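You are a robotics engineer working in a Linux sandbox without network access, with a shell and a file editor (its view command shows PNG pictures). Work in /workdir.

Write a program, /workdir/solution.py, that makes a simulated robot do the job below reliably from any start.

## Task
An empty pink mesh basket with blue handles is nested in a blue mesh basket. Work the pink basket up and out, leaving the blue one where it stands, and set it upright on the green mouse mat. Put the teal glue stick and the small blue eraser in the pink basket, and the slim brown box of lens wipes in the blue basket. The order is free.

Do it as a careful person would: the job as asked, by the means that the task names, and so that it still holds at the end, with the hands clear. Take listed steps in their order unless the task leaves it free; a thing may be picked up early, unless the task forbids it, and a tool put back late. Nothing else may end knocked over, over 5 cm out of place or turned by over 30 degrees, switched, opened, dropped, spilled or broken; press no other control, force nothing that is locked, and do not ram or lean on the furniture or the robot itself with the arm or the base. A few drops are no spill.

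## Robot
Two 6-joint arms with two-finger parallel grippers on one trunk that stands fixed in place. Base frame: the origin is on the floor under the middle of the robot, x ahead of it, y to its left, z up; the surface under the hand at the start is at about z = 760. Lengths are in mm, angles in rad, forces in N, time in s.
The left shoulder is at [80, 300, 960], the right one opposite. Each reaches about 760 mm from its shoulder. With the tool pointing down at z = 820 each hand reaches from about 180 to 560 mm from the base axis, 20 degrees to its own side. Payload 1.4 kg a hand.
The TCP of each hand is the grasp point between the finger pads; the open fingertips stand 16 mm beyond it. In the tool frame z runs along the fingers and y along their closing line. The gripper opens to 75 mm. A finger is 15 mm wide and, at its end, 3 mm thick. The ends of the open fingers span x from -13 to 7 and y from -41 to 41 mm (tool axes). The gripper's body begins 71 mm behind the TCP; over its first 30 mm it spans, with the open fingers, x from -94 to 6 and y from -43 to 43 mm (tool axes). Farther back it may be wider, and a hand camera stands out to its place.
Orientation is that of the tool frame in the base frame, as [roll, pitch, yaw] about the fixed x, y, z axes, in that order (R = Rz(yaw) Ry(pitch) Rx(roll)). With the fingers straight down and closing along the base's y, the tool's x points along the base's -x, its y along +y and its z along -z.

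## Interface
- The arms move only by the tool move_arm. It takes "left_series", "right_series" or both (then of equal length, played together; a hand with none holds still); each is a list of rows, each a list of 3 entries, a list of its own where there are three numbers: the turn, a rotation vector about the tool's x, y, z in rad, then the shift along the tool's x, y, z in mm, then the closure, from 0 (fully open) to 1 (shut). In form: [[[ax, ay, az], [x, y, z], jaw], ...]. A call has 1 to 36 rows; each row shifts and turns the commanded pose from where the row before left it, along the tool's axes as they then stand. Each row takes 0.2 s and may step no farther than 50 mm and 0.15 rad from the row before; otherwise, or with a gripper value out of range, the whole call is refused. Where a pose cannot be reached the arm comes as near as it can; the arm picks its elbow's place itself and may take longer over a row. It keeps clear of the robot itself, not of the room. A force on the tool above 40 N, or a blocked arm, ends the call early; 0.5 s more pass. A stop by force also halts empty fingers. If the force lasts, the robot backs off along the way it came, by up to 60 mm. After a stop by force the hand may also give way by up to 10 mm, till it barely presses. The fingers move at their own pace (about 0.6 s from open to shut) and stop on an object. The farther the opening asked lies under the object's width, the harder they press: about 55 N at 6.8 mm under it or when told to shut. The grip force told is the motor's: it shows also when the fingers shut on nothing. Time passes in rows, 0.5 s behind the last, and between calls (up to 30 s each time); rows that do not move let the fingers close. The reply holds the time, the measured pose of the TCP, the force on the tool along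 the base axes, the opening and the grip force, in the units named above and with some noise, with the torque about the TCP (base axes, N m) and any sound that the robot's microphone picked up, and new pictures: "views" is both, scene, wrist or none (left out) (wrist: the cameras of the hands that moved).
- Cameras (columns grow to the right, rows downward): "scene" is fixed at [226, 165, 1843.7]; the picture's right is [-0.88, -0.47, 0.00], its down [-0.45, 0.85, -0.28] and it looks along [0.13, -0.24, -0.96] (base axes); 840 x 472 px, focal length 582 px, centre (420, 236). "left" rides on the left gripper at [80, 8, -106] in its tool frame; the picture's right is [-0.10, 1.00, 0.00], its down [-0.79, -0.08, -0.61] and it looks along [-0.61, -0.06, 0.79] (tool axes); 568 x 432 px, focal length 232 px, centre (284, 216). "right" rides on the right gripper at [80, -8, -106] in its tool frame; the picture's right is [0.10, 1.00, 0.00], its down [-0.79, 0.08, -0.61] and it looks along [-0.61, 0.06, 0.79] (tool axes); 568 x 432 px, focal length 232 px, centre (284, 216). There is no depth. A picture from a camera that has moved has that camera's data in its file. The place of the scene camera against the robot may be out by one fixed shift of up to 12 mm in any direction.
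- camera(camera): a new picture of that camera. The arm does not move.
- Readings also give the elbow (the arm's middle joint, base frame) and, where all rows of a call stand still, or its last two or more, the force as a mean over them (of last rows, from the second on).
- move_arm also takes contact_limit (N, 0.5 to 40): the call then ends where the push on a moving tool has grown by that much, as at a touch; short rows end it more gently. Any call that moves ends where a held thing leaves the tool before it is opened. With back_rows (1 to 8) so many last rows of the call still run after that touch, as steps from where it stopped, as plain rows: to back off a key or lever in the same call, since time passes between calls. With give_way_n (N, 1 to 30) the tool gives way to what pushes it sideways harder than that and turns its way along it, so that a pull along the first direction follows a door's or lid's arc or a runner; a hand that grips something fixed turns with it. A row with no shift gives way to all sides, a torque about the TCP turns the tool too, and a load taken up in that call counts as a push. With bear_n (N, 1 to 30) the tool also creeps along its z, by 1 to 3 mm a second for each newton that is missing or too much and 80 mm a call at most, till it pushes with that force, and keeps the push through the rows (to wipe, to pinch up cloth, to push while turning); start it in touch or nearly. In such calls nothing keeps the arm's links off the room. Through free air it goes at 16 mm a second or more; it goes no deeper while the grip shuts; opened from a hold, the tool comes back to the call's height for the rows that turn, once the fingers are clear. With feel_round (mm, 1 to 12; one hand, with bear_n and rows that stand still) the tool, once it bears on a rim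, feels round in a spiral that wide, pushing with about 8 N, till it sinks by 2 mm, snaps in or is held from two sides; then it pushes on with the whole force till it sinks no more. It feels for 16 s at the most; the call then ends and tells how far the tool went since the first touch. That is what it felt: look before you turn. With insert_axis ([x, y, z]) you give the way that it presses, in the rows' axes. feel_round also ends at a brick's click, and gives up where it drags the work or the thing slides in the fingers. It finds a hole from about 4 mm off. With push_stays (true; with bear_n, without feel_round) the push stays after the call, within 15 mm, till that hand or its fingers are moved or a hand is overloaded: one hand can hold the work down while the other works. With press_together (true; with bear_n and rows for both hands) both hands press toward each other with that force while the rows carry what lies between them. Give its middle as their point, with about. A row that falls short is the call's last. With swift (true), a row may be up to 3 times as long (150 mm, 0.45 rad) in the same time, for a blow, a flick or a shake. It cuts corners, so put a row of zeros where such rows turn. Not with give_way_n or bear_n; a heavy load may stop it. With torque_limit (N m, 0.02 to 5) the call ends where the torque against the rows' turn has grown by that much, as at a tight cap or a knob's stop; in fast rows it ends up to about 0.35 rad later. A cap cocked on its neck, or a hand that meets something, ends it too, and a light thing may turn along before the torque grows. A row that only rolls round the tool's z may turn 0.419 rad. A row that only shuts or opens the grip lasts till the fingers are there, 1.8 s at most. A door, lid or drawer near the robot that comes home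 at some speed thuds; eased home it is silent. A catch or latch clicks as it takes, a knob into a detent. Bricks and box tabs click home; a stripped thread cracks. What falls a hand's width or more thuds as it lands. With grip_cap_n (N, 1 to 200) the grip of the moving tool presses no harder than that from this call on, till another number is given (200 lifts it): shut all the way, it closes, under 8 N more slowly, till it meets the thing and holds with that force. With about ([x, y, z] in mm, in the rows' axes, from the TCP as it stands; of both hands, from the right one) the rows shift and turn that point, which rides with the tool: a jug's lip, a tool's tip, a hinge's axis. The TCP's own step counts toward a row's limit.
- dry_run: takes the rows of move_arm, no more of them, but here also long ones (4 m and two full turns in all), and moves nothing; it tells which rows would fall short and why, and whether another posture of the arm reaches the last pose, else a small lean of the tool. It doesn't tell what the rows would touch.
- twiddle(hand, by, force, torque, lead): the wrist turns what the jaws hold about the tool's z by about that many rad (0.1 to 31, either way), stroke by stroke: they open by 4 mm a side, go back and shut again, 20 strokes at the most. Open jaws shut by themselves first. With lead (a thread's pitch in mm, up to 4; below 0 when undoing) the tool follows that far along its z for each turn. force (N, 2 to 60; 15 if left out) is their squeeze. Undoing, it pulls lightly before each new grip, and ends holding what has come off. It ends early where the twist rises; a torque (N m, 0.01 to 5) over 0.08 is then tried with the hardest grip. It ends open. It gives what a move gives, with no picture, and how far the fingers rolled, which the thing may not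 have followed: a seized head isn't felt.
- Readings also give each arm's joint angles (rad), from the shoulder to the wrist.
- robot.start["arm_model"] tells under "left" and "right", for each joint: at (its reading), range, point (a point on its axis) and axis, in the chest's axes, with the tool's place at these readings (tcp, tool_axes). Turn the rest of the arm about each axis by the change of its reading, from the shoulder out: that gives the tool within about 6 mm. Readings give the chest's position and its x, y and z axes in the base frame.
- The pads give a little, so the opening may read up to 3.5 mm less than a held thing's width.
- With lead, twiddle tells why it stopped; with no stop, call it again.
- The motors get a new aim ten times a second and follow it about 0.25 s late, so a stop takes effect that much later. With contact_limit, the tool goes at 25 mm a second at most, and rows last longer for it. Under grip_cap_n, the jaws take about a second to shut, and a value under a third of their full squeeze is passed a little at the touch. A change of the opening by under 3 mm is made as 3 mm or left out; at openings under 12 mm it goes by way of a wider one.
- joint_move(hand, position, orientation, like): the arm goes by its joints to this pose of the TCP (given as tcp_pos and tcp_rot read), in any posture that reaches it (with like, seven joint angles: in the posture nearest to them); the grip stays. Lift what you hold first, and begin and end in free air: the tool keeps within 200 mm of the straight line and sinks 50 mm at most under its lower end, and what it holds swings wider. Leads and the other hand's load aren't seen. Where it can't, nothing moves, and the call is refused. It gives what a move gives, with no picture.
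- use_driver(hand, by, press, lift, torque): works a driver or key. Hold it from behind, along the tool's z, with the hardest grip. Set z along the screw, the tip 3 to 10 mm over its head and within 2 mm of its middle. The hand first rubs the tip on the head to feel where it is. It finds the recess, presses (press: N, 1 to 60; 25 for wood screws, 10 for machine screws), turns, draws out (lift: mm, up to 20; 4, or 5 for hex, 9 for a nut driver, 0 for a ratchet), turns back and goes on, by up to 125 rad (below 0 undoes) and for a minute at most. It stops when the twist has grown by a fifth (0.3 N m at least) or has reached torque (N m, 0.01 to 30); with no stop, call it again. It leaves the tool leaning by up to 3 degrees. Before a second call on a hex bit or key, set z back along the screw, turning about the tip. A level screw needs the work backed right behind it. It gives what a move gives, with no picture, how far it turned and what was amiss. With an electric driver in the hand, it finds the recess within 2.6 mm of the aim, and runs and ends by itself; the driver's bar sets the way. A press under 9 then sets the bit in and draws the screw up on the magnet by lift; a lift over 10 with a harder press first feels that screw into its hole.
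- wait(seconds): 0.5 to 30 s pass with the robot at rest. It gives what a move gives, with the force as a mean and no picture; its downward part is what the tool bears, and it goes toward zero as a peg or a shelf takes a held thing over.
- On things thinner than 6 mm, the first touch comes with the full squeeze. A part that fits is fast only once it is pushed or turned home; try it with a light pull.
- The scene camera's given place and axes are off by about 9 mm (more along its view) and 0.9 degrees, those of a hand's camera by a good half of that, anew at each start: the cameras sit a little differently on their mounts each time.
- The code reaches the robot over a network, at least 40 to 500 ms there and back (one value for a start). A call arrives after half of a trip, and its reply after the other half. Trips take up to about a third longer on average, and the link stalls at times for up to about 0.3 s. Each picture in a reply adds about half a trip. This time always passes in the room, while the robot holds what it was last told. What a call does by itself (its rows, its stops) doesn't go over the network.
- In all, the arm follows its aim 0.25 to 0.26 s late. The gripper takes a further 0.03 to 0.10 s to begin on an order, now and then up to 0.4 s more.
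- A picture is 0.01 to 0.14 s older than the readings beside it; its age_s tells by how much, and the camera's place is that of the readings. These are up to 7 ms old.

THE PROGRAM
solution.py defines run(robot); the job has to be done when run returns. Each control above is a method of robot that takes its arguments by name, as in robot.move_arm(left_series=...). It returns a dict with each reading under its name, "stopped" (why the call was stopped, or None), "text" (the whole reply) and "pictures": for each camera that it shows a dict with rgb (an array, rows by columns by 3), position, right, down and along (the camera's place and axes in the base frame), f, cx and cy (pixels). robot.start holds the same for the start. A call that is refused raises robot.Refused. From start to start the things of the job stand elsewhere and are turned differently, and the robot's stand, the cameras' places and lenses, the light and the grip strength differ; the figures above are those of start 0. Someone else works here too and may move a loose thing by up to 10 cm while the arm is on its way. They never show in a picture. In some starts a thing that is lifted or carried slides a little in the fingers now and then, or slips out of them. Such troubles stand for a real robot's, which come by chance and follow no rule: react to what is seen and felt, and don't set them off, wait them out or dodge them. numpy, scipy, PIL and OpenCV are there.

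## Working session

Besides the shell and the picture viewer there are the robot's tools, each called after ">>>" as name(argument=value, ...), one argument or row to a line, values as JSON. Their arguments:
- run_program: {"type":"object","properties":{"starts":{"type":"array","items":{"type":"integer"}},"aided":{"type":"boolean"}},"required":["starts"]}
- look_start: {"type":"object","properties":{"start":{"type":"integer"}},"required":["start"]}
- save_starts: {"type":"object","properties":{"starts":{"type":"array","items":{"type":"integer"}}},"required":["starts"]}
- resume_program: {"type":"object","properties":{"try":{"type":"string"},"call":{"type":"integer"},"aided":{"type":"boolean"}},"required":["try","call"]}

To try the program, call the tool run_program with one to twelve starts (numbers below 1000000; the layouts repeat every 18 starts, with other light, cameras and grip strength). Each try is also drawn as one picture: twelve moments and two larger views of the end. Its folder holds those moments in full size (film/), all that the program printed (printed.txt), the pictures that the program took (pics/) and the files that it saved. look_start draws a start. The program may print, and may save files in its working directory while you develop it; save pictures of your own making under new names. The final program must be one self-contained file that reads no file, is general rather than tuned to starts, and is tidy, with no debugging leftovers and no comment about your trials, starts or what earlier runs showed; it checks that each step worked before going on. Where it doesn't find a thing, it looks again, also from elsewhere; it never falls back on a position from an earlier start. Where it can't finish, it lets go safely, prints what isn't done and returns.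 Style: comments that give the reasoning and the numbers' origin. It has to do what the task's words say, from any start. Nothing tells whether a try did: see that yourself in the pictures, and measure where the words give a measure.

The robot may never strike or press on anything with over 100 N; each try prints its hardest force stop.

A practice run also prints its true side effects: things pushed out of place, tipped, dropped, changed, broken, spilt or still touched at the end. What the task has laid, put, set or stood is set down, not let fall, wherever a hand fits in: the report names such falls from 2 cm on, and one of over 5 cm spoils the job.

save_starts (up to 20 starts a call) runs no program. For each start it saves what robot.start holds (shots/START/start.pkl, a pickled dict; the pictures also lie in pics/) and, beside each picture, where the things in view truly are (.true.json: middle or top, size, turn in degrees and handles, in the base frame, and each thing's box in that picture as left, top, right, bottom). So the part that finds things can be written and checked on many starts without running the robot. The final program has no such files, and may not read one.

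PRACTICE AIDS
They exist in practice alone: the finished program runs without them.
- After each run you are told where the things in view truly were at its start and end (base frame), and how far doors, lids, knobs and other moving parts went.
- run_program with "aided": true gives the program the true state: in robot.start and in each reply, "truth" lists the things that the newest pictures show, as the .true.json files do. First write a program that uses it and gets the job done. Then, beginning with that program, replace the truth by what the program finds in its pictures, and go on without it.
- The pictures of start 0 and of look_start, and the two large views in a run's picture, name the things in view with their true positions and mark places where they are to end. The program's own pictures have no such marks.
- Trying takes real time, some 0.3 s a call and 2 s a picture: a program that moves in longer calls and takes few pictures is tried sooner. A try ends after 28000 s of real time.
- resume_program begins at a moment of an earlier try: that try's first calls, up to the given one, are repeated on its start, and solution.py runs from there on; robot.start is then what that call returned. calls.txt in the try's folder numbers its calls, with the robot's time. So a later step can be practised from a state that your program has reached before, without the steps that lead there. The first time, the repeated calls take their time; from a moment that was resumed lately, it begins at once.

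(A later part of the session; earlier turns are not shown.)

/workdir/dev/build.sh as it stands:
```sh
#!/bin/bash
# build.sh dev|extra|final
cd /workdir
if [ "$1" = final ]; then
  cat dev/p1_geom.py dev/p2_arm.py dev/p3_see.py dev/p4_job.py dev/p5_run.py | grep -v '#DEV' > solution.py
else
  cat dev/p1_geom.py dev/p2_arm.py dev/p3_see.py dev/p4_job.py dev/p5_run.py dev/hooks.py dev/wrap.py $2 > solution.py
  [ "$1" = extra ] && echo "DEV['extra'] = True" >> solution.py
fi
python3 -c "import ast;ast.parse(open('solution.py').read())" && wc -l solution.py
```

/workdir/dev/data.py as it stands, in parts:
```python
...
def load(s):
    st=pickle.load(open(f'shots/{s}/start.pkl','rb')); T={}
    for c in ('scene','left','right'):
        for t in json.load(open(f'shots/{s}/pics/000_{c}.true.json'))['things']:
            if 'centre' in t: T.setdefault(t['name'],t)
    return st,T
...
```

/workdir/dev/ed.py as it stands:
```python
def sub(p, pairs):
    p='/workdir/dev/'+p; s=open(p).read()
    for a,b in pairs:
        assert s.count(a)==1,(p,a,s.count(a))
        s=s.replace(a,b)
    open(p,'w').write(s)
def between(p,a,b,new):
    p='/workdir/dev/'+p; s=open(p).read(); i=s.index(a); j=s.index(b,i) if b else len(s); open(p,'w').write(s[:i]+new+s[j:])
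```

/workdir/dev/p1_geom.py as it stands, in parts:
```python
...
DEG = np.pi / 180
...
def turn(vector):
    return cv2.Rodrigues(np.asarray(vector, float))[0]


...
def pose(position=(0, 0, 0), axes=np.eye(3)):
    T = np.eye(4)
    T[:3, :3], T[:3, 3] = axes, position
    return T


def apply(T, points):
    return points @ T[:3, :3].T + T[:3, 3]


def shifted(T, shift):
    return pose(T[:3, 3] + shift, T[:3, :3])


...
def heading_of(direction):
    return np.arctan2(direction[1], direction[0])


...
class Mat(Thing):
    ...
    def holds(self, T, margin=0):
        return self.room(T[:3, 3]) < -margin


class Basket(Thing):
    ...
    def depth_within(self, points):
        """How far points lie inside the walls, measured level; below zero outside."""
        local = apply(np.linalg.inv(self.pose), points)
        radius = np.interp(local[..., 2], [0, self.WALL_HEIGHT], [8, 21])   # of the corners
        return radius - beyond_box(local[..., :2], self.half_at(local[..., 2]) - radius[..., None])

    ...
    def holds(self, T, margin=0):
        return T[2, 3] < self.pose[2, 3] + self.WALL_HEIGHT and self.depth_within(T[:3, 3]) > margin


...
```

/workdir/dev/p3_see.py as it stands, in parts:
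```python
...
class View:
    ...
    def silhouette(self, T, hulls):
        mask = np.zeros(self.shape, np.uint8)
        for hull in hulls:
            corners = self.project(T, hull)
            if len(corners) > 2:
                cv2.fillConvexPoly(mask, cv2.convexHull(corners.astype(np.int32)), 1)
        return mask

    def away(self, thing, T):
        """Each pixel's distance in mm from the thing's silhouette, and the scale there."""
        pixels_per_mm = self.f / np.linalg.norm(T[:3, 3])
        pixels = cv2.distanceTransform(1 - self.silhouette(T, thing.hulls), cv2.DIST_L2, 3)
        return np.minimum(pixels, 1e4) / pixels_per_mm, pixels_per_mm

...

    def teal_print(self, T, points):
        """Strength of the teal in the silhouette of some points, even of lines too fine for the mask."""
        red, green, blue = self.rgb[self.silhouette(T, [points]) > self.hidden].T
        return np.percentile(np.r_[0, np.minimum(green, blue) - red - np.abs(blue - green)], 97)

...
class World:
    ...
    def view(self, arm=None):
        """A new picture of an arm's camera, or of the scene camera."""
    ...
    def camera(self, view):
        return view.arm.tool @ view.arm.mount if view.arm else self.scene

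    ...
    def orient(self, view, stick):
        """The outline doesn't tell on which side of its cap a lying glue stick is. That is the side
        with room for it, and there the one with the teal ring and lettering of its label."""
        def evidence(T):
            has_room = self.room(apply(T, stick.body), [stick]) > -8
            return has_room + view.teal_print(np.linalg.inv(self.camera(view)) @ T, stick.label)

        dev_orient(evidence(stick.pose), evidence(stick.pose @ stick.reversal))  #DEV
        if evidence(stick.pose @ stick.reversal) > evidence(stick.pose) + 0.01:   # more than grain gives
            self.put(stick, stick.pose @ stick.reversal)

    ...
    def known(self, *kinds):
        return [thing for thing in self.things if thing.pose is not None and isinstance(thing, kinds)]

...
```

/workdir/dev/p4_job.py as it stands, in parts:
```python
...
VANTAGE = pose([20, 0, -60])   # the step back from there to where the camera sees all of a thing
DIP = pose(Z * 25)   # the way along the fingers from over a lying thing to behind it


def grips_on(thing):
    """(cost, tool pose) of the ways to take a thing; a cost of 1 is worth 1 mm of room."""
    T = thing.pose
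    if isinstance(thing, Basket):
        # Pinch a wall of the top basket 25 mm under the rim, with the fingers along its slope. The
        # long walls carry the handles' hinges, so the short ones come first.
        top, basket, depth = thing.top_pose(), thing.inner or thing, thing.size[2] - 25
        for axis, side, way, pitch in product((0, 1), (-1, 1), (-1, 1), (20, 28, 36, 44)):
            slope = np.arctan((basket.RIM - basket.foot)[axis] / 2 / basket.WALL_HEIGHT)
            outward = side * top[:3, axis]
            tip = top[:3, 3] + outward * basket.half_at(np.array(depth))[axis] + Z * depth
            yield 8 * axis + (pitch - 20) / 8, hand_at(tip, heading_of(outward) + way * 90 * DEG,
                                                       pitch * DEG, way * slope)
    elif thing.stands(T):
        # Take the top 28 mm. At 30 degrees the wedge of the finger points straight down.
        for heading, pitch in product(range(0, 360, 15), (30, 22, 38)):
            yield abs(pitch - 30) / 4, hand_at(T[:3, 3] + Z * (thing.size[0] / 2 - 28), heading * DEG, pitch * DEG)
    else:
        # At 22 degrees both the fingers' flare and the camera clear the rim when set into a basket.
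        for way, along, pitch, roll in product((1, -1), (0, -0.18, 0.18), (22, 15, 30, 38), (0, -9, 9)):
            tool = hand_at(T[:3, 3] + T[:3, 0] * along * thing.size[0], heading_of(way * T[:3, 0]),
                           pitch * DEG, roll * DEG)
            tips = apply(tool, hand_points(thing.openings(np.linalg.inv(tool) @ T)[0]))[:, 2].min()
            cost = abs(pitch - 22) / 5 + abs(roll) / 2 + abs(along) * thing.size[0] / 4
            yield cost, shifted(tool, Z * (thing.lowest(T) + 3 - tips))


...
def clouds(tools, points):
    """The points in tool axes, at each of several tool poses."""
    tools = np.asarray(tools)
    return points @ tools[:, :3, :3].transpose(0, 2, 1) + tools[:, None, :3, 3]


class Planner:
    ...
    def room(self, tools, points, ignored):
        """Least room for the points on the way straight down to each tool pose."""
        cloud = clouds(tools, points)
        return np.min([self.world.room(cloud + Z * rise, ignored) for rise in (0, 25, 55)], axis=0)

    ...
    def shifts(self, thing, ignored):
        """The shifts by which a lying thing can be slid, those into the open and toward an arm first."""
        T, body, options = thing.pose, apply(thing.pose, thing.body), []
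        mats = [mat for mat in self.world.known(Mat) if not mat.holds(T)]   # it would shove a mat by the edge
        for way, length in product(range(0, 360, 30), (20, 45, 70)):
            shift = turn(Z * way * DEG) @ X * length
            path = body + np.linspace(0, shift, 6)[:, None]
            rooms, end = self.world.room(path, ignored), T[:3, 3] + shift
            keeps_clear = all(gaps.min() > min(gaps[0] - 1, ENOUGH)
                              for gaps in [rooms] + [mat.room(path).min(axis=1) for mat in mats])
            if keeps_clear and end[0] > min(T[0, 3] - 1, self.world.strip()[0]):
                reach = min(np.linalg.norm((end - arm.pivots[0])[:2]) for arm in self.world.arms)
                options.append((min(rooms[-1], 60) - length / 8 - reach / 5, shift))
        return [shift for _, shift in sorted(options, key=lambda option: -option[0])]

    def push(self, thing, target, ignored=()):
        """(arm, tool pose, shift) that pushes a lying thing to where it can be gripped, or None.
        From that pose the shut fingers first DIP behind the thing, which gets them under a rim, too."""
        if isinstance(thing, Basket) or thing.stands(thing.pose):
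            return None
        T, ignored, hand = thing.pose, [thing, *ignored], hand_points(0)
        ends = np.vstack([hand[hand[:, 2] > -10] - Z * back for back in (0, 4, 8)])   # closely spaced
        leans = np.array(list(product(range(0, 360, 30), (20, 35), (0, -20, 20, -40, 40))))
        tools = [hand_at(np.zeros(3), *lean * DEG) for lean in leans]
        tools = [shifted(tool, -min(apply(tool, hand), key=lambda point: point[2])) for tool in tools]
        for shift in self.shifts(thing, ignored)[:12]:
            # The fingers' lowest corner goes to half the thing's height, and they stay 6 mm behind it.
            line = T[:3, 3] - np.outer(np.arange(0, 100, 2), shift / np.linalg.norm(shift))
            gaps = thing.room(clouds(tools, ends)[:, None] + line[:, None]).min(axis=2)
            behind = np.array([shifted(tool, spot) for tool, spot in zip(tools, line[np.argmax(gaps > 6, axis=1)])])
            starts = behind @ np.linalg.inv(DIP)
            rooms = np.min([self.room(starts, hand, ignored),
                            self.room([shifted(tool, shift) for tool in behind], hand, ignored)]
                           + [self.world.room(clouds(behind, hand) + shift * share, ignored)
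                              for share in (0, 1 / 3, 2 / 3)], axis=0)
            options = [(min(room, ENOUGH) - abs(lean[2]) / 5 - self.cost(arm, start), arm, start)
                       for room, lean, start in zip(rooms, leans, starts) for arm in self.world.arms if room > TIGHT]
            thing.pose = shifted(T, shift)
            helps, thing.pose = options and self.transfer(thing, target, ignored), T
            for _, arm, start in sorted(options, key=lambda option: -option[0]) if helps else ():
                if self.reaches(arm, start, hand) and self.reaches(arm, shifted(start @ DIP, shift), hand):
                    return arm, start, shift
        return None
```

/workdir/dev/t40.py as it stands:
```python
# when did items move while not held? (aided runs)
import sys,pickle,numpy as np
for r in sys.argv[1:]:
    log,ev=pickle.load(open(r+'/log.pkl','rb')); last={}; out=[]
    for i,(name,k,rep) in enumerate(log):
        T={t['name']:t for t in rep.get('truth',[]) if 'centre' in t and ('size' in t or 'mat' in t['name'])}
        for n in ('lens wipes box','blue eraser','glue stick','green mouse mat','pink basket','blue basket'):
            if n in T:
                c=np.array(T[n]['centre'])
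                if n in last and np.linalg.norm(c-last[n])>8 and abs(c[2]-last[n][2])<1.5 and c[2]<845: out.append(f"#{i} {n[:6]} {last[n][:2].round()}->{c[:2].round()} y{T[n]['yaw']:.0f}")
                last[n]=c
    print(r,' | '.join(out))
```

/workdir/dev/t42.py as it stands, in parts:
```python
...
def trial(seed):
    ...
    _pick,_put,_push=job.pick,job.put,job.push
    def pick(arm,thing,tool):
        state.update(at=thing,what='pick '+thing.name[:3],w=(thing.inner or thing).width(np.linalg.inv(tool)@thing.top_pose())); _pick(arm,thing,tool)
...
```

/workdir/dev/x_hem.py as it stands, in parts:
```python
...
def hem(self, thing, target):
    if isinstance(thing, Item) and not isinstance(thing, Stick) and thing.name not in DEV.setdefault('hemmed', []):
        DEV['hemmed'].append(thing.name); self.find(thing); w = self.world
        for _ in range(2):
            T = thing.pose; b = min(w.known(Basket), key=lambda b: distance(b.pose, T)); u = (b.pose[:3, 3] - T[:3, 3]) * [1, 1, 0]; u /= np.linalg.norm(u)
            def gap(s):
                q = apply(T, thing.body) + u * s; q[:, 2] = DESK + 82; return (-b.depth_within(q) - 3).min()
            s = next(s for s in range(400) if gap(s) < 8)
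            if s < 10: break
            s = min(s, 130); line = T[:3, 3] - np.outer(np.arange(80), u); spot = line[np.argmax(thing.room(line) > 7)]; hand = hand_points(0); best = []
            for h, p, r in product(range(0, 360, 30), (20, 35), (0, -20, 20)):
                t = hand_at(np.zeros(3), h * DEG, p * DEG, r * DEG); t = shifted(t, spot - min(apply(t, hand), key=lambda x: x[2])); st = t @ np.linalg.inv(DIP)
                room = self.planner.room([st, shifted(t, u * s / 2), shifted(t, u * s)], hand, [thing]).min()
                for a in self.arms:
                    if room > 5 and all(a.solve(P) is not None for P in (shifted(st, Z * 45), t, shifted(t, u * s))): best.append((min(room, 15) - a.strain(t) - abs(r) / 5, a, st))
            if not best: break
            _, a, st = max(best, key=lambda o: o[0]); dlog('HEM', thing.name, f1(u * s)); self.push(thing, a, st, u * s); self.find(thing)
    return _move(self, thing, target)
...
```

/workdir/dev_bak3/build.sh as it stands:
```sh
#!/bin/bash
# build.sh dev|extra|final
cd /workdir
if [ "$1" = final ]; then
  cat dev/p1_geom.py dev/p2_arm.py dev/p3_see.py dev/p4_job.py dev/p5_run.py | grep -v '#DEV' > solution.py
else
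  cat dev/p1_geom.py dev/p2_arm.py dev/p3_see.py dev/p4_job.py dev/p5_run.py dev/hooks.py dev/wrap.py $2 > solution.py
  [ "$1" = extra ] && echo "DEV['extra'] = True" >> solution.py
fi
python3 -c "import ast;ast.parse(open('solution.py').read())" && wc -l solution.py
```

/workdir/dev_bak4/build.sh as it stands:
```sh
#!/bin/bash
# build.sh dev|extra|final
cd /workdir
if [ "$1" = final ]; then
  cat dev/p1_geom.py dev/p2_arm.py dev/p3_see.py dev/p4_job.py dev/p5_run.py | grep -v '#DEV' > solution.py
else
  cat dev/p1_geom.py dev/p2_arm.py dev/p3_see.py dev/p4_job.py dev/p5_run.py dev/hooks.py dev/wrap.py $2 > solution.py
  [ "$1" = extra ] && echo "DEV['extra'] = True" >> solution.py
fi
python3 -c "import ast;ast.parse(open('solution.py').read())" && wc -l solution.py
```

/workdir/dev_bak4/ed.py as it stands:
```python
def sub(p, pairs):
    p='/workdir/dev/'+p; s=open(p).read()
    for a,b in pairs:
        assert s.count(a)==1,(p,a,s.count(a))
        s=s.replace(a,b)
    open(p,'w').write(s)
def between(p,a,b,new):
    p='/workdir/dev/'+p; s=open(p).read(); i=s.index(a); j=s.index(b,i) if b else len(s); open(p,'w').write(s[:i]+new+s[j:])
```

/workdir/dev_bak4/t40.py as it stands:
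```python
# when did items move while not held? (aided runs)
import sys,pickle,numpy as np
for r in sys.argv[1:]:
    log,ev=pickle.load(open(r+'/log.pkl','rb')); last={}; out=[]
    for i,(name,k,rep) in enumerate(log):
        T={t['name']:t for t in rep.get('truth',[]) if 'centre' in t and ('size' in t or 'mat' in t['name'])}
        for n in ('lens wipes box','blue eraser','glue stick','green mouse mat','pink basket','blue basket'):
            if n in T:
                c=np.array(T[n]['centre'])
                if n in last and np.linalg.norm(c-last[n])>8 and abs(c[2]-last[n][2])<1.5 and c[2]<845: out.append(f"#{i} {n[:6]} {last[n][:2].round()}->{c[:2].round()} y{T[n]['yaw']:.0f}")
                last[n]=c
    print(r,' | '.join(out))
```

```bash
cd /workdir; awk '/FORCED SLIP box/{f=1} f' runs/018_start42/dev.txt | grep -v "^  \[" | cut -c1-230 | head -48
```

```text
FORCED SLIP box  [ 64.6 -48.6 123.2]
SETBACK the box of lens wipes slipped out of the fingers
MOVE box of lens wipes
  V109 scene: gree q0.86/1.0 [ 544 -227  760]; blue q0.94/1.0 [488  46 760]; pink q0.93/0.9 [ 525 -227  762]; box  q0.89/1.0 [382  89 768]; eras q0.89/0.6 [ 515 -251  773] -glue
  PLAN box of lens wipes 
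  PLAN box of lens wipes -11.8 l [370 116 785] h-92 p38 r9 | -12.6 l [370 112 785] h-92 p22 r9
  DRAG right [393  21 802] h90 p20 r-40 [-10.   17.3   0. ]
  V110 right: blue q0.85/1.0 [488  45 760]; box  q0.86/1.0 [382  89 768] -glue
  V111 right: blue q0.79/0.8 [488  45 760]; box  q0.94/0.8 [382  90 768] -glue
  descend: want [394  22 802] h90 p20 r-40 off [ 1.5  2.  45.6] [ 0.4 -0.1  0.2]
  at grip: want [394  22 802] h90 p20 r-40 off [-1.4  1.7 -0.8] [ 0.  -0.2  0.4]
  X112  
  behind: want [409  30 784] h90 p20 r-40 off [1.1 2.8 3.1] [ 0.4 -0.1  0. ]
  X113  
  pushed: want [399  47 784] h90 p20 r-40 off [ 1.  -1.5 -1.1] [ 0.   0.1 -0.1]
  X114  
  V115 right: blue q0.77/0.6 [488  46 760]; box  q0.95/0.9 [381  90 768] -glue
SETBACK the box of lens wipes had to be pushed into the open
MOVE box of lens wipes
  PLAN box of lens wipes 
  PLAN box of lens wipes -10.8 l [370 117 785] h-91 p38 r9 | -11.8 l [369 115 785] h-91 p30 r9
  DRAG right [395  11 799] h90 p35 r-40 [-10.   17.3   0. ]
  V116 right: blue q0.81/1.0 [488  45 760]; box  q0.90/1.0 [382  90 768] -glue
  V117 right: blue q0.73/0.7 [488  45 760]; box  q0.95/1.0 [381  90 768] -glue
  descend: want [395  12 799] h90 p35 r-40 off [ 1.  -1.9 42.3] [-0.1  0.2  0.2]
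  at grip: want [395  12 799] h90 p35 r-40 off [-1.  -0.3 -1.7] [-0.1  0.4 -0.1]
  X118  
  behind: want [408  26 784] h90 p35 r-40 off [ 2.1 -0.3  1. ] [-0.1 -0.2 -0.4]
  X119  
  pushed: want [398  43 784] h90 p35 r-40 off [0.2 1.2 1.2] [ 0.3 -0.2  0. ]
  X120  
  V121 right: blue q0.76/0.5 [487  46 760]; box  q0.94/0.8 [381  90 768] -glue
SETBACK the box of lens wipes had to be pushed into the open
MOVE box of lens wipes
  PLAN box of lens wipes 
  PLAN box of lens wipes -11.2 l [370 117 785] h-91 p38 r9 | -12.2 l [369 115 785] h-91 p30 r9
  DRAG right [387  27 799] h60 p35 r-40 [-10.   17.3   0. ]
  V122 right: blue q0.83/0.9 [487  46 760]; box  q0.85/1.0 [382  90 768] -glue
  V123 right: blue q0.75/0.8 [487  45 760]; box  q0.67/0.6 [382  90 768] -glue
  descend: want [389  26 799] h60 p35 r-40 off [ 0.3  0.6 46.5] [-0.5 -0.2  0.3]
  at grip: want [389  26 799] h60 p35 r-40 off [-0.   0.7  0.2] [ 0.1 -0.2 -0. ]
  X124  
  behind: want [407  32 784] h60 p35 r-40 off [1.3 0.5 0.2] [-0.1 -0.3  0. ]
  X125  
  pushed: want [397  50 784] h60 p35 r-40 off [-0.4  0.6  0.7] [ 0.6 -0.   0.4]
  X126  
  V127 right: blue q0.80/0.7 [487  46 760]; box  q0.63/0.7 [383  90 768] -glue
SETBACK the box of lens wipes had to be pushed into the open
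```

```bash
cd /workdir; awk '/FORCED SLIP glue/{f=1} f' runs/018_start41/dev.txt | grep -v "^  \[" | grep -v "^  X\|descend" | cut -c1-250 | sed 's/gree q[^;]*; //' | awk 'NR<=22 || NR>50' | head -75
```

```text
FORCED SLIP glue [  8.1 -27.3 116.8]
SETBACK the glue stick slipped out of the fingers
MOVE glue stick
      orient 1.093 reversed 1.001
  V28 scene: blue q0.94/1.0 [444 120 760]; pink q0.90/0.9 e[ 1 -4 0]-1d; box  q0.88/1.0 e[11 1 0]-0d; eras q0.93/0.8 e[ 0 -4 0]-0d; glue q0.90/0.7 e[ 4 -2 -1] tilt90 
  PLAN glue stick 
  PLAN glue stick -15.1 r [439 -34 780] h90 p30 r-0 | -17.8 r [441 -34 784] h90 p30 r9
      orient 0.977 reversed 1.295
  V29 right: blue q0.80/0.6 e[6 0 0]-0d; pink q0.96/0.5 e[ 1 -4 0]-1d; glue q0.51/1.0 e[ 4 55 -1] tilt90 
SETBACK things lie otherwise than planned round the glue stick
MOVE glue stick
  PLAN glue stick 
  PLAN glue stick 
  PLAN glue stick 
  PLAN glue stick 
      orient 1.000 reversed 1.091
  V30 scene: blue q0.94/1.0 [444 120 760]; pink q0.90/0.9 e[ 1 -4 0]-1d; box  q0.88/1.0 e[10 1 0]-0d; eras q0.93/0.8 e[ 0 -4 0]-0d; glue q0.90/0.6 e[ 3 -2 -1] tilt90 
SETBACK no grip was found for the glue stick
MOVE glue stick
  PLAN glue stick 
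  PLAN glue stick -17.6 r [440 -34 784] h89 p30 r9 | -20.9 r [440 -32 784] h89 p22 r9
      orient 1.001 reversed 1.295
  V35 right: blue q0.83/0.7 e[6 0 0]0d; pink q0.92/0.5 e[ 1 -4 0]-1d; glue q0.53/1.0 e[ 4 54 -1] tilt90 
SETBACK things lie otherwise than planned round the glue stick
MOVE box of lens wipes
  PLAN box of lens wipes 
  PLAN box of lens wipes 
  PLAN box of lens wipes 
  PLAN box of lens wipes 
  PLAN box of lens wipes 
  PLAN box of lens wipes 
  PLAN box of lens wipes 
  PLAN box of lens wipes 
  PLAN box of lens wipes 
  PLAN box of lens wipes 
  PLAN box of lens wipes 
  PLAN box of lens wipes 
  PLAN box of lens wipes 
  PLAN box of lens wipes 
  PLAN box of lens wipes 
  PLAN box of lens wipes 
  PLAN box of lens wipes 
  PLAN box of lens wipes 
  PLAN box of lens wipes 
  PLAN box of lens wipes 
  PLAN box of lens wipes 
  PLAN box of lens wipes 
  PLAN box of lens wipes 
  PLAN box of lens wipes 
  PLAN box of lens wipes 
  PLAN box of lens wipes 
  PLAN box of lens wipes -4.3 l [485 296 780] h49 p15 r-0 | -4.7 l [483 297 785] h49 p15 r-9
  PLAN glue stick 
      orient 0.998 reversed 1.099
  V36 scene: blue q0.94/1.0 [444 120 760]; pink q0.91/0.9 e[ 1 -4 0]-1d; box  q0.88/1.0 e[10 2 0]-0d; eras q0.93/0.8 e[ 0 -4 0]-0d; glue q0.89/0.7 e[ 4 -2 -1] tilt90 
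SETBACK no grip was found for the box of lens wipes
MOVE box of lens wipes
  PLAN box of lens wipes -4.0 l [485 296 780] h49 p15 r-0 | -4.7 l [483 297 785] h49 p15 r-9
      fit box of lens wipes q 0.76 maha 21.6 [ 0.  -2.2  2.7] [ 1.5 -4.1 -1.2] [ 1.1 -1.6] -0.4
  V37 left: blue q0.83/0.5 e[ 8 -1 0]-1d; box  q0.79/1.0 e[10 0 0]-1d 
  V38 left: box  q0.84/0.9 e[10 1 0]-0d 
  at grip: want [485 295 780] h49 p15 r0 off [0.6 1.  1.3] [-0.1  0.2  0.1]
  lifted: want [485 296 780] h49 p15 r-0 off [ -0.3  -1.9 119.8] [-0.2  0.2 -0.1]
  place: want [445 129 784] h-89 p15 r-0 off [ 39.6 164.5 116.1] [  0.1   0.3 137.6]
FORCED SLIP box  [-35.9 -74.8 130. ]
SETBACK the box of lens wipes slipped out of the fingers
MOVE box of lens wipes
      orient 1.096 reversed 0.998
  V41 scene: blue q0.94/1.0 [445 120 760]; pink q0.91/0.9 e[ 1 -4 0]-1d; box  q0.86/1.0 e[13 2 0]-2d tilt90; eras q0.93/0.8 e[ 0 -4 0]-0d; glue q0.90/0.7 e[ 4 -2 -1] tilt90 
  PLAN box of lens wipes 
  PLAN box of lens wipes 7.8 l [420 269 780] h0 p22 r-0 | 4.6 l [418 269 780] h0 p30 r-0
  DRAG left [536 218 817] h-30 p20 r-20 [-60.6  35.    0. ]
  V42 left: blue q0.83/0.8 e[6 1 0]-0d; box  q0.77/0.5 e[9 1 0]-1d tilt90; glue q0.27/0.8 NO 
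  V43 left: blue q0.83/0.4 e[6 0 0]-1d; box  q0.70/0.6 e[9 1 0]-2d tilt90 
  at grip: want [531 218 817] h-30 p20 r-20 off [-0.6 -1.3 -1.8] [ 0.   0.6 -0.3]
```

```bash
cd /workdir; python3 - <<'EOF'
import cv2,numpy as np,pickle
log,ev=pickle.load(open('runs/018_start41/log.pkl','rb'))
e=[e for e in ev if e.get('n')==29][0]
raw=e['reply']['pictures']['right']['rgb'][...,::-1]
a=cv2.imread('runs/018_start41/v029.jpg')
im=np.hstack([a,np.clip(raw*1.3,0,255).astype(np.uint8)])
cv2.imwrite('pics/v.png',im)
EOF
awk '/FORCED SLIP box/{f=1} f' runs/018_start41/dev.txt | tail -32 | cut -c1-220 | sed 's/gree q[^;]*; //' | grep -v "PLAN\|descend" | tail -22
```

```text
  lifted: want [454 253 784] h5 p22 r-9 off [  1.   -0.2 121.7] [-0.1  0.  -0.2]
  X51 pink bask [ 468 -179  802] y-90 t0; glue stic [435  -6 773] y-179 t90; blue eras [ 458 -202  773] y-91 t0; lens wipe [454 250 903] y-174 t99; blue bask [438 121 799] y-88 t0 held e[ 7 1 -3]-1d tilt99
  place: want [430 128 787] h-88 p22 r-9 off [ 25.2 125.1 118.9] [-0.   0.1 93.6]
  [426s #158] l 26r  tool [427.6 129.  907.1] open 16.3 F [-9.5, 3.2, -2.0]  
  [427s #159] l 2r  tool [429.5 128.4 907.1] open 16.3 F [-4.2, 0.2, -1.5]  
    load box of lens wipes q 0.79 [-4.3  0.1  8.6] [ 2.1  1.  -1.5] tilt 2 e[ 8 2 -9]0d tilt98
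  V52 left: blue q0.87/0.6 e[7 1 0]-1d 
  place: want [439 136 793] h-89 p23 r-6 off [-14.2 -14.3 113.8] [0.2 2.3 0. ]
  [429s #161] l 3r  tool [439.3 134.6 913.4] open 16.3 F [-5.3, 1.6, -2.3]  
  [431s #162] l 11r  tool [441.2 134.8 875.4] open 16.3 F [0.6, 0.1, 1.3]  
  [433s #163] l 6r  tool [439.2 137.2 842.6] open 16.3 F [1.7, -0.8, 2.4]  
  [435s #164] l 7r  tool [439.4 135.8 809.4] open 16.3 F [0.2, 0.3, 2.1]  
  [437s #165] l 7r  tool [439.8 135.6 785.8] open 16.3 F [-2.0, -0.4, 1.3]  
  down: want [439 136 793] h-89 p23 r-6 off [ 0.6 -0.  -7. ] [-0.1  0.2 -0. ]
  X53 pink bask [ 468 -179  802] y-90 t0; glue stic [435  -6 773] y-179 t90; blue eras [ 458 -202  773] y-91 t0; lens wipe [432 128 782] y92 t97; blue bask [438 121 799] y-88 t0 held e[ 5 -6 -8]-1d tilt97
  [439s #167] l 3r  tool [438.9 135.5 783.7] open 24.3 F [-1.8, 1.0, 0.5]  
  [444s #168] l 21r  tool [439.2 135.  904.2] open 24.3 F [6.9, -1.6, -0.9]  
  V54 left: blue q0.89/0.8 e[7 1 0]-1d; box  q0.90/0.8 e[ 6 -3 0]-1d tilt90; glue q0.35/0.8 NO 
  [451s #170] l 31r  tool [200.3 597.2 937. ] open 24.3 F [3.1, 4.5, 1.3]  
      orient 1.090 reversed 1.000
  V55 scene: blue q0.95/1.0 [444 120 760]; pink q0.90/0.9 e[ 1 -4 0]-1d; box  q0.70/1.0 e[ 9 -3 0]-1d tilt90; eras q0.92/0.8 e[ 0 -4 0]-0d; glue q0.90/0.7 e[ 4 -2 -1] tilt90 
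END 450.6 cpu 91.169843974
```

View /workdir/pics/v.png

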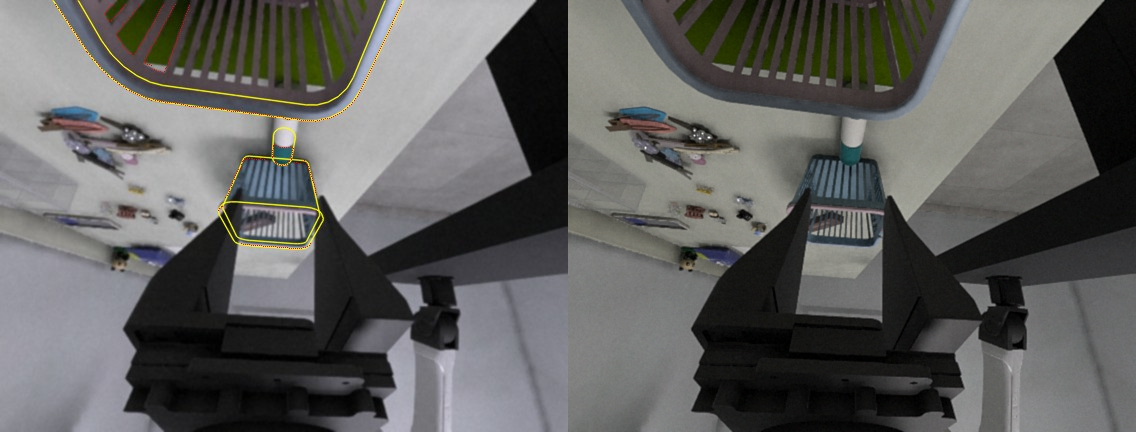

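```bash
cd /workdir/dev; cat > e12.py <<'EOF'
from ed import *
sub('p3_see.py', [
('''    def teal_print(self, T, points):
        """Strength of the teal in the silhouette of some points, even of lines too fine for the mask."""
        red, green, blue = self.rgb[self.silhouette(T, [points]) > self.hidden].T
''', '''    def teal_print(self, stick, T):
        """Strength of the teal where a glue stick's label would be, even of lines too fine for the mask."""
        label = (self.silhouette(T, [stick.label]) > self.hidden) & (self.away(stick, T)[0] > 5)   # off the cap
        red, green, blue = self.rgb[label].T
'''),
('''        with room for it, and there the one with the teal ring and lettering of its label."""
        def evidence(T):
            has_room = self.room(apply(T, stick.body), [stick]) > -8
            return has_room + view.teal_print(np.linalg.inv(self.camera(view)) @ T, stick.label)
''', '''        where no basket's wall is in its way, or else the one with the teal print of its label."""
        def evidence(T):
            cap, foot = (T @ pose(X * along) for along in (30, -35))
            has_room = all(basket.holds(cap) == basket.holds(foot) for basket in self.known(Basket))
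            return has_room + view.teal_print(stick, np.linalg.inv(self.camera(view)) @ T)
''')])
sub('p4_job.py', [
('''DIP = pose(Z * 25)   # the way along the fingers from over a lying thing to behind it
''', '''DIP = pose(Z * 25)   # the way along the fingers from over a lying thing to behind it
RUN_UP = 6.0    # how far behind it they then are
'''),
('''        """The shifts by which a lying thing can be slid, those into the open and toward an arm first."""
''', '''        """The shifts by which a lying thing can be slid, those into the open and toward an arm first.
        They run nearly square to one of its sides, or the fingers would glance off."""
'''),
('''        for way, length in product(range(0, 360, 30), (20, 45, 70)):
            shift = turn(Z * way * DEG) @ X * length
''', '''        for side, slant, length in product(range(0, 360, 90), (0, -20, 20), (25, 50, 75, 100)):
            shift = turn(Z * (heading_of(T[:3, 0]) + (side + slant) * DEG)) @ X * length
'''),
("options.append((min(rooms[-1], 60) - length / 8 - reach / 5, shift))", "options.append((min(rooms[-1], 60) - length / 8 - abs(slant) / 4 - reach / 5, shift))"),
('''"""(arm, tool pose, shift) that pushes''', '''"""(arm, tool pose, stroke) that pushes'''),
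('''            # The fingers' lowest corner goes to half the thing's height, and they stay 6 mm behind it.
            line = T[:3, 3] - np.outer(np.arange(0, 100, 2), shift / np.linalg.norm(shift))
            gaps = thing.room(clouds(tools, ends)[:, None] + line[:, None]).min(axis=2)
            behind = np.array([shifted(tool, spot) for tool, spot in zip(tools, line[np.argmax(gaps > 6, axis=1)])])
            starts = behind @ np.linalg.inv(DIP)
''', '''            # The fingers' lowest corner goes along the line through the thing's middle.
            way = shift / np.linalg.norm(shift)
            line, stroke = T[:3, 3] - np.outer(np.arange(0, 100, 2), way), shift + way * RUN_UP
            free = thing.room(clouds(tools, ends)[:, None] + line[:, None]).min(axis=2) > RUN_UP
            behind = np.array([shifted(tool, spot) for tool, spot in zip(tools, line[free.argmax(axis=1)])])
            starts = behind @ np.linalg.inv(DIP)
'''),
("self.room([shifted(tool, shift) for tool in behind], hand, ignored)]", "self.room([shifted(tool, stroke) for tool in behind], hand, ignored)]"),
("clouds(behind, hand) + shift * share", "clouds(behind, hand) + stroke * share"),
("""shifted(start @ DIP, shift), hand):
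                    return arm, start, shift""", """shifted(start @ DIP, stroke), hand):
                    return arm, start, stroke"""),
("self.shifts(thing, ignored)[:12]", "self.shifts(thing, ignored)[:16]"),
])
s=open('p5_run.py').read()
i=s.index('    def push('); j=s.index('    def pick(')
s=s[:i]+s[i:j].replace('shifted(','SHIFTED(').replace('shift','stroke').replace('SHIFTED(','shifted(')+s[j:]
open('p5_run.py','w').write(s)
EOF
grep -q RUN_UP p4_job.py || python3 e12.py; ./build.sh dev; export OMP_NUM_THREADS=1 OPENBLAS_NUM_THREADS=1
(timeout 560 python3 t42.py move 0 36 8 30 > /tmp/a.txt 2>&1 &) ; cd ..; python3 dev/replay.py runs/018_start41 runs/018_start43 runs/015_start25 runs/015_start26; for r in 018_start41 018_start43 015_start25 015_start26; do echo $r; grep -A1 orient off/$r/dev.txt | grep -v '^--' | sed 's/^  \(V[0-9]* [a-z]*\).*glue/\1/; s/ *orient//; s/reversed//' | paste - - | cut -c1-90; done
```

```text
1442 solution.py
018_start41
 1.092  0.001	V28 scene q0.90/0.7 e[ 3 -2 -1] tilt90 
 0.978  0.024	V29 right q0.51/1.0 e[ 3 -3 -1] tilt90 
 -0.000  1.091	V30 scene q0.90/0.6 e[ 2 -3 -1] tilt90 
 1.018  0.023	V31 right q0.54/1.0 e[ 3 -4 -1] tilt90 
 -0.002  1.091	V32 scene q0.90/0.7 e[ 2 -2 -1] tilt90 
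 1.059  0.023	V33 right q0.57/1.0 e[ 3 -4 -1] tilt90 
 -0.002  1.091	V34 scene q0.89/0.7 e[ 3 -2 -1] tilt90 
 1.045  0.016	V35 right q0.53/1.0 e[ 3 -4 -1] tilt90 
 -0.002  1.098	V36 scene q0.89/0.7 e[ 2 -2 -1] tilt90 
 1.096  -0.002	V41 scene q0.90/0.7 e[ 3 -3 -1] tilt90 
 1.090  0.000	V55 scene q0.90/0.7 e[ 3 -2 -1] tilt90 
018_start43
 1.004  1.172	V36 scene q0.90/1.0 e[-4 6 0] tilt90 
 1.107  0.999	V37 right q0.94/1.0 e[-3 6 0] tilt90 
 1.076  0.998	V38 right q0.96/1.0 e[-3 5 0] tilt90 
 1.117  -0.069	V43 right q1.01/0.4 e[ -1 -4 -16] tilt90 
 1.143  0.012	V48 scene q0.87/1.0 e[ 3 4 -16] tilt90 
 1.142  0.015	V52 scene q0.87/1.0 e[ 3 3 -16] tilt90 
 -0.013  0.996	V57 left q0.79/0.8 e[ 1 9 -21] tilt90 
 1.151  0.018	V60 scene q0.87/1.0 e[ 4 3 -16] tilt90 
 1.148  0.019	V61 scene q0.87/1.0 e[ 3 3 -16] tilt90 
015_start25
 1.003  1.049	V26 scene q0.86/1.0 e[-7 2 0] tilt90 
 1.099  1.001	V27 right q0.93/1.0 e[-5 2 0] tilt90 
 1.071  1.000	V28 right q0.94/1.0 e[-5 2 0] tilt90 
 -0.032  1.109	V33 right q0.94/1.0 e[ -6 11 -16] tilt90 
 1.035  -0.018	V34 scene q0.63/1.0 e[ -2 -6 -16] tilt90 
 -0.007  0.986	V35 left q0.85/0.5 e[ 3 -93 -16] tilt90 
015_start26
 1.099  1.008	V54 right q0.84/0.9 e[14 1 -1] tilt90 
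 1.145  0.975	V55 right q0.64/1.0 e[14 0 -1] tilt90 
 1.207  0.976	V56 right q0.62/0.8 e[14 -1 -1] tilt90 
 -0.046  0.970	V61 right q0.65/1.0 e[11 -5 -1] tilt90 
 1.044  -0.021	V66 scene q0.85/1.0 e[11 -5 -1] tilt90 
 1.037  -0.021	V74 scene q0.85/1.0 e[10 -4 -1] tilt90 
```

```bash
sleep 420; wc -l /tmp/a.txt; grep "FAIL\|room -\|\[[a-z]\|Error" /tmp/a.txt | cut -c1-400; grep -c PUSH /tmp/a.txt
```

```text
36 /tmp/a.txt
7
```

```bash
cd /workdir/dev; python3 - <<'EOF'
from ed import *
sub('x_hem.py',[("return (-b.depth_within(q) - 3).min()","return min((-b.depth_within(q) - 3).min(), self.mat.room(q).min() + 2)"),("thing.room(line) > 7)","thing.room(line) > 14)"),("s = min(s, 130);","s = min(s, 130) + 8;"),("(20, 35), (0, -20, 20))","(20,), (0, -20, 20))")])
EOF
./build.sh extra dev/x_hem.py
```

```text
1465 solution.py
```

>>> run_program(
  starts=[45,46,48,49],
  aided=true,
)

```text
start 45: the program ran to its end; ended at 325 s after 161 calls; force stops 0; side effects: none; picture: runs/019_start45/film.png
truly, at the start (base frame, mm): pink basket middle [440.0, 50.0, 839.0], turned -90.0 degrees; green mouse mat top [459.0, -237.0, 762.0], turned -88.0 degrees; glue stick middle [431.0, -74.0, 808.0], turned 13.0 degrees; pink basket top [440.0, 50.0, 803.0], turned -90.0 degrees; blue eraser middle [331.0, -105.0, 768.0], turned -137.0 degrees; lens wipes box middle [442.0, 209.0, 768.0], turned -131.0 degrees; blue basket top [440.0, 50.0, 763.0], turned -90.0 degrees; green mouse mat middle [490.0, -230.0, 761.0], turned -90.0 degrees; pink basket left handle middle [440.0, 111.0, 881.0], turned to -0.0 degrees (shut 0.0, open 100.0); blue basket left handle middle [440.0, 111.0, 842.0], turned to -0.0 degrees (shut 0.0, open 100.0);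 blue butterfly claw hair clip jaw middle [635.0, 322.0, 781.0], turned to -0.0 degrees (shut 0.0, open 52.0); blue butterfly claw hair clip middle [635.0, 322.0, 767.0], turned -115.0 degrees; blue basket middle [440.0, 50.0, 799.0], turned -90.0 degrees; black claw hair clip jaw middle [648.0, 244.0, 774.0], turned to -0.0 degrees (shut 0.0, open 52.0); black claw hair clip middle [646.0, 244.0, 765.0], turned -70.0 degrees; blue bow hair clip middle [624.0, 174.0, 767.0], turned -32.0 degrees
truly, at the end (base frame, mm): pink basket middle [469.0, -229.0, 802.0], turned -91.0 degrees; green mouse mat top [459.0, -237.0, 762.0], turned -88.0 degrees; glue stick middle [463.0, -202.0, 814.0], turned 16.0 degrees; pink basket top [469.0, -229.0, 765.0], turned -91.0 degrees; blue eraser middle [470.0, -247.0, 773.0], turned -90.0 degrees; lens wipes box middle [431.0, 59.0, 771.0], turned 90.0 degrees; blue basket top [440.0, 51.0, 763.0], turned -90.0 degrees; pink basket right handle middle [468.0, -290.0, 844.0], turned to -0.0 degrees (shut 0.0, open 100.0)
truly, parts that move: pink basket left handle turns from 0 (shut) to 100 (open) degrees: -0 at the start, -0 to -0 on the way, -0 at the end; blue basket left handle turns from 0 (shut) to 100 (open) degrees: -0 at the start, -0 to -0 on the way, -0 at the end; blue butterfly claw hair clip jaw turns from 0 (shut) to 52 (open) degrees: -0 at the start, -0 to -0 on the way, -0 at the end; black claw hair clip jaw turns from 0 (shut) to 52 (open) degrees: -0 at the start, -0 to -0 on the way, -0 at the end; blue bow hair clip jaw turns from 0 (shut) to 24 (open) degrees: -0 at the start, -0 to -0 on the way, -0 at the end; pink basket right handle turns from 0 (shut) to 100 (open) degrees: -0 at the start,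 -0 to -0 on the way, -0 at the end; blue basket right handle turns from 0 (shut) to 100 (open) degrees: -0 at the start, -0 to -0 on the way, -0 at the end; pink plush hair clip jaw turns from 0 (shut) to 24 (open) degrees: -0 at the start, -0 to -0 on the way, -0 at the end

start 46: the program ran to its end; ended at 437 s after 180 calls; force stops 0; side effects: none; picture: runs/019_start46/film.png
truly, at the start (base frame, mm): pink basket middle [490.0, 100.0, 839.0], turned -90.0 degrees; green mouse mat top [509.0, -187.0, 762.0], turned -88.0 degrees; glue stick middle [352.0, 18.0, 808.0], turned 167.0 degrees; pink basket top [490.0, 100.0, 803.0], turned -90.0 degrees; blue eraser middle [382.0, -272.0, 768.0], turned -56.0 degrees; lens wipes box middle [382.0, 326.0, 768.0], turned -145.0 degrees; blue basket top [490.0, 100.0, 763.0], turned -90.0 degrees; pink basket left handle middle [490.0, 161.0, 881.0], turned to -0.0 degrees (shut 0.0, open 100.0); blue basket left handle middle [490.0, 161.0, 842.0], turned to -0.0 degrees (shut 0.0, open 100.0); green mouse mat middle [540.0, -180.0, 761.0], turned -90.0 degrees; blue basket middle [490.0, 100.0, 799.0], turned -90.0 degrees; pink basket right handle middle [490.0, 39.0, 881.0], turned to -0.0 degrees (shut 0.0, open 100.0); blue basket right handle middle [490.0, 39.0, 842.0], turned to -0.0 degrees (shut 0.0, open 100.0); blue bow hair clip middle [674.0, 224.0, 767.0], turned -32.0 degrees; blue butterfly claw hair clip jaw middle [685.0, 372.0, 781.0], turned to -0.0 degrees (shut 0.0, open 52.0); blue butterfly claw hair clip middle [685.0, 372.0, 767.0], turned -115.0 degrees
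truly, at the end (base frame, mm): pink basket middle [513.0, -180.0, 802.0], turned -90.0 degrees; green mouse mat top [509.0, -187.0, 762.0], turned -88.0 degrees; glue stick middle [505.0, -220.0, 814.0], turned -158.0 degrees; pink basket top [513.0, -180.0, 765.0], turned -90.0 degrees; blue eraser middle [514.0, -169.0, 773.0], turned -1.0 degrees; lens wipes box middle [490.0, 99.0, 771.0], turned 90.0 degrees; blue basket top [489.0, 98.0, 763.0], turned -90.0 degrees
truly, parts that move: pink basket left handle turns from 0 (shut) to 100 (open) degrees: -0 at the start, -0 to -0 on the way, -0 at the end; blue basket left handle turns from 0 (shut) to 100 (open) degrees: -0 at the start, -0 to -0 on the way, -0 at the end; pink basket right handle turns from 0 (shut) to 100 (open) degrees: -0 at the start, -0 to -0 on the way, -0 at the end; blue basket right handle turns from 0 (shut) to 100 (open) degrees: -0 at the start, -0 to -0 on the way, -0 at the end; blue butterfly claw hair clip jaw turns from 0 (shut) to 52 (open) degrees: -0 at the start, -0 to -0 on the way, -0 at the end; black claw hair clip jaw turns from 0 (shut) to 52 (open) degrees: -0 at the start, -0 to -0 on the way, -0 at the end; pink plush hair clip jaw turns from 0 (shut) to 24 (open) degrees: -0 at the start, -0 to -0 on the way, -0 at the end; white plush rabbit hair clip jaw turns from 0 (shut) to 24 (open) degrees: -0 at the start, -0 to -0 on the way, -0 at the end
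Setback: the box of lens wipes had to be pushed into the open.

start 48: the program ran to its end; ended at 295 s after 149 calls; force stops 0; side effects: none; picture: runs/019_start48/film.png
truly, at the start (base frame, mm): pink basket middle [490.0, 50.0, 839.0], turned -90.0 degrees; green mouse mat top [509.0, -237.0, 762.0], turned -88.0 degrees; glue stick middle [428.0, -66.0, 808.0], turned -171.0 degrees; pink basket top [490.0, 50.0, 803.0], turned -90.0 degrees; blue eraser middle [371.0, -177.0, 768.0], turned 67.0 degrees; lens wipes box middle [414.0, 247.0, 768.0], turned -44.0 degrees; blue basket top [490.0, 50.0, 763.0], turned -90.0 degrees; green mouse mat middle [540.0, -230.0, 761.0], turned -90.0 degrees; pink basket left handle middle [490.0, 111.0, 881.0], turned to -0.0 degrees (shut 0.0, open 100.0); blue basket left handle middle [490.0, 111.0, 842.0], turned to -0.0 degrees (shut 0.0, open 100.0); blue basket middle [490.0, 50.0, 799.0], turned -90.0 degrees; pink basket right handle middle [490.0, -11.0, 881.0], turned to -0.0 degrees (shut 0.0, open 100.0); blue basket right handle middle [490.0, -11.0, 842.0], turned to -0.0 degrees (shut 0.0, open 100.0); blue butterfly claw hair clip jaw middle [685.0, 322.0, 781.0], turned to -0.0 degrees (shut 0.0, open 52.0); blue butterfly claw hair clip middle [685.0, 322.0, 767.0], turned -115.0 degrees; blue bow hair clip middle [674.0, 174.0, 767.0], turned -32.0 degrees
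truly, at the end (base frame, mm): pink basket middle [523.0, -230.0, 802.0], turned -90.0 degrees; green mouse mat top [509.0, -237.0, 762.0], turned -88.0 degrees; glue stick middle [509.0, -195.0, 814.0], turned -168.0 degrees; pink basket top [523.0, -230.0, 765.0], turned -90.0 degrees; blue eraser middle [526.0, -238.0, 773.0], turned -1.0 degrees; lens wipes box middle [490.0, 48.0, 771.0], turned -90.0 degrees; blue basket top [489.0, 48.0, 763.0], turned -90.0 degrees
truly, parts that move: pink basket left handle turns from 0 (shut) to 100 (open) degrees: -0 at the start, -0 to -0 on the way, -0 at the end; blue basket left handle turns from 0 (shut) to 100 (open) degrees: -0 at the start, -0 to -0 on the way, -0 at the end; pink basket right handle turns from 0 (shut) to 100 (open) degrees: -0 at the start, -0 to -0 on the way, -0 at the end; blue basket right handle turns from 0 (shut) to 100 (open) degrees: -0 at the start, -0 to -0 on the way, -0 at the end; blue butterfly claw hair clip jaw turns from 0 (shut) to 52 (open) degrees: -0 at the start, -0 to -0 on the way, -0 at the end; black claw hair clip jaw turns from 0 (shut) to 52 (open) degrees: -0 at the start, -0 to -0 on the way, -0 at the end; pink plush hair clip jaw turns from 0 (shut) to 24 (open) degrees: -0 at the start, -0 to -0 on the way, -0 at the end; cream spotted bow hair clip jaw turns from 0 (shut) to 24 (open) degrees: -0 at the start, -0 to -0 on the way, -0 at the end

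start 49: the program ran to its end; ended at 330 s after 151 calls; force stops 0; side effects: none; picture: runs/019_start49/film.png
truly, at the start (base frame, mm): pink basket middle [490.0, 50.0, 839.0], turned -90.0 degrees; green mouse mat top [509.0, -237.0, 762.0], turned -88.0 degrees; glue stick middle [363.0, -61.0, 808.0], turned -74.0 degrees; pink basket top [490.0, 50.0, 803.0], turned -90.0 degrees; blue eraser middle [389.0, -194.0, 768.0], turned 67.0 degrees; lens wipes box middle [515.0, 296.0, 768.0], turned -96.0 degrees; blue basket top [490.0, 50.0, 763.0], turned -90.0 degrees; green mouse mat middle [540.0, -230.0, 761.0], turned -90.0 degrees; pink basket left handle middle [490.0, 111.0, 881.0], turned to -0.0 degrees (shut 0.0, open 100.0); blue basket left handle middle [490.0, 111.0, 842.0], turned to -0.0 degrees (shut 0.0, open 100.0); blue basket middle [490.0, 50.0, 799.0], turned -90.0 degrees; pink basket right handle middle [490.0, -11.0, 881.0], turned to -0.0 degrees (shut 0.0, open 100.0); blue basket right handle middle [490.0, -11.0, 842.0], turned to -0.0 degrees (shut 0.0, open 100.0); blue butterfly claw hair clip jaw middle [685.0, 322.0, 781.0], turned to -0.0 degrees (shut 0.0, open 52.0); blue butterfly claw hair clip middle [685.0, 322.0, 767.0], turned -115.0 degrees; black claw hair clip jaw middle [698.0, 244.0, 774.0], turned to -0.0 degrees (shut 0.0, open 52.0)
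truly, at the end (base frame, mm): pink basket middle [516.0, -228.0, 802.0], turned -90.0 degrees; green mouse mat top [509.0, -237.0, 762.0], turned -88.0 degrees; glue stick middle [509.0, -253.0, 814.0], turned -82.0 degrees; pink basket top [516.0, -228.0, 765.0], turned -90.0 degrees; blue eraser middle [518.0, -207.0, 773.0], turned 90.0 degrees; lens wipes box middle [490.0, 48.0, 771.0], turned 89.0 degrees; blue basket top [490.0, 46.0, 763.0], turned -91.0 degrees; pink basket right handle middle [516.0, -289.0, 844.0], turned to -0.0 degrees (shut 0.0, open 100.0)
truly, parts that move: pink basket left handle turns from 0 (shut) to 100 (open) degrees: -0 at the start, -0 to -0 on the way, -0 at the end; blue basket left handle turns from 0 (shut) to 100 (open) degrees: -0 at the start, -0 to -0 on the way, -0 at the end; pink basket right handle turns from 0 (shut) to 100 (open) degrees: -0 at the start, -0 to -0 on the way, -0 at the end; blue basket right handle turns from 0 (shut) to 100 (open) degrees: -0 at the start, -0 to -0 on the way, -0 at the end; blue butterfly claw hair clip jaw turns from 0 (shut) to 52 (open) degrees: -0 at the start, -0 to -0 on the way, -0 at the end; black claw hair clip jaw turns from 0 (shut) to 52 (open) degrees: -0 at the start, -0 to -0 on the way, -0 at the end; pink plush hair clip jaw turns from 0 (shut) to 24 (open) degrees: -0 at the start, -0 to -0 on the way, -0 at the end; silver bow hair clip jaw turns from 0 (shut) to 24 (open) degrees: -0 at the start, -0 to -0 on the way, -0 at the end
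Setback: the box of lens wipes is not where it was.
```

```bash
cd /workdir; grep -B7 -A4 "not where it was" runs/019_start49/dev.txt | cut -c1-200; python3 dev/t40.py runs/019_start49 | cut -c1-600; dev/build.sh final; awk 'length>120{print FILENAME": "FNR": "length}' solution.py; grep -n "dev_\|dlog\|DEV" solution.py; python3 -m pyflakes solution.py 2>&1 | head
```

```text
  V35 left: blue q0.80/0.6 e[1 7 0]-0d; box  q0.93/1.0 e[3 5 0]-0d 
  PLAN box of lens wipes -1.1 l [507 194 780] h86 p22 r-0 | -1.9 l [507 196 780] h86 p15 r-0
  [218s #108] l 26r  tool [505.5 153.8 903.1] open 0.0 F [-2.6, 1.6, 0.0]  
  [220s #109] l 3r  tool [505.4 153.2 903.8] open 58.2 F [-3.0, 2.1, -0.8]  
  V36 left: blue q0.99/0.6 e[2 6 0]-0d; box  q0.94/0.5 e[3 5 0]0d 
  [223s #111] l 10r  tool [509.3 194.8 828. ] open 58.2 F [-7.7, 2.2, 0.4]  
  V37 left: blue q0.90/0.4 e[2 6 0]-0d 
SETBACK the box of lens wipes is not where it was
MOVE box of lens wipes
  [226s #113] l 11r  tool [507.4 195.  895.7] open 58.2 F [4.3, -1.4, -2.1]  
  [234s #114] l 36r  tool [257.5 576.  932.9] open 58.2 F [3.3, 2.8, 0.6]  
  [235s #115] l 5r  tool [197.9 595.7 933.6] open 58.2 F [4.2, 6.1, 1.4]  
runs/019_start49 #42 blue e [ 389. -194.]->[ 397. -198.] y65 | #104 lens w [515. 296.]->[504. 195.] y-94
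1344 solution.py
python3.13: No module named pyflakes
```

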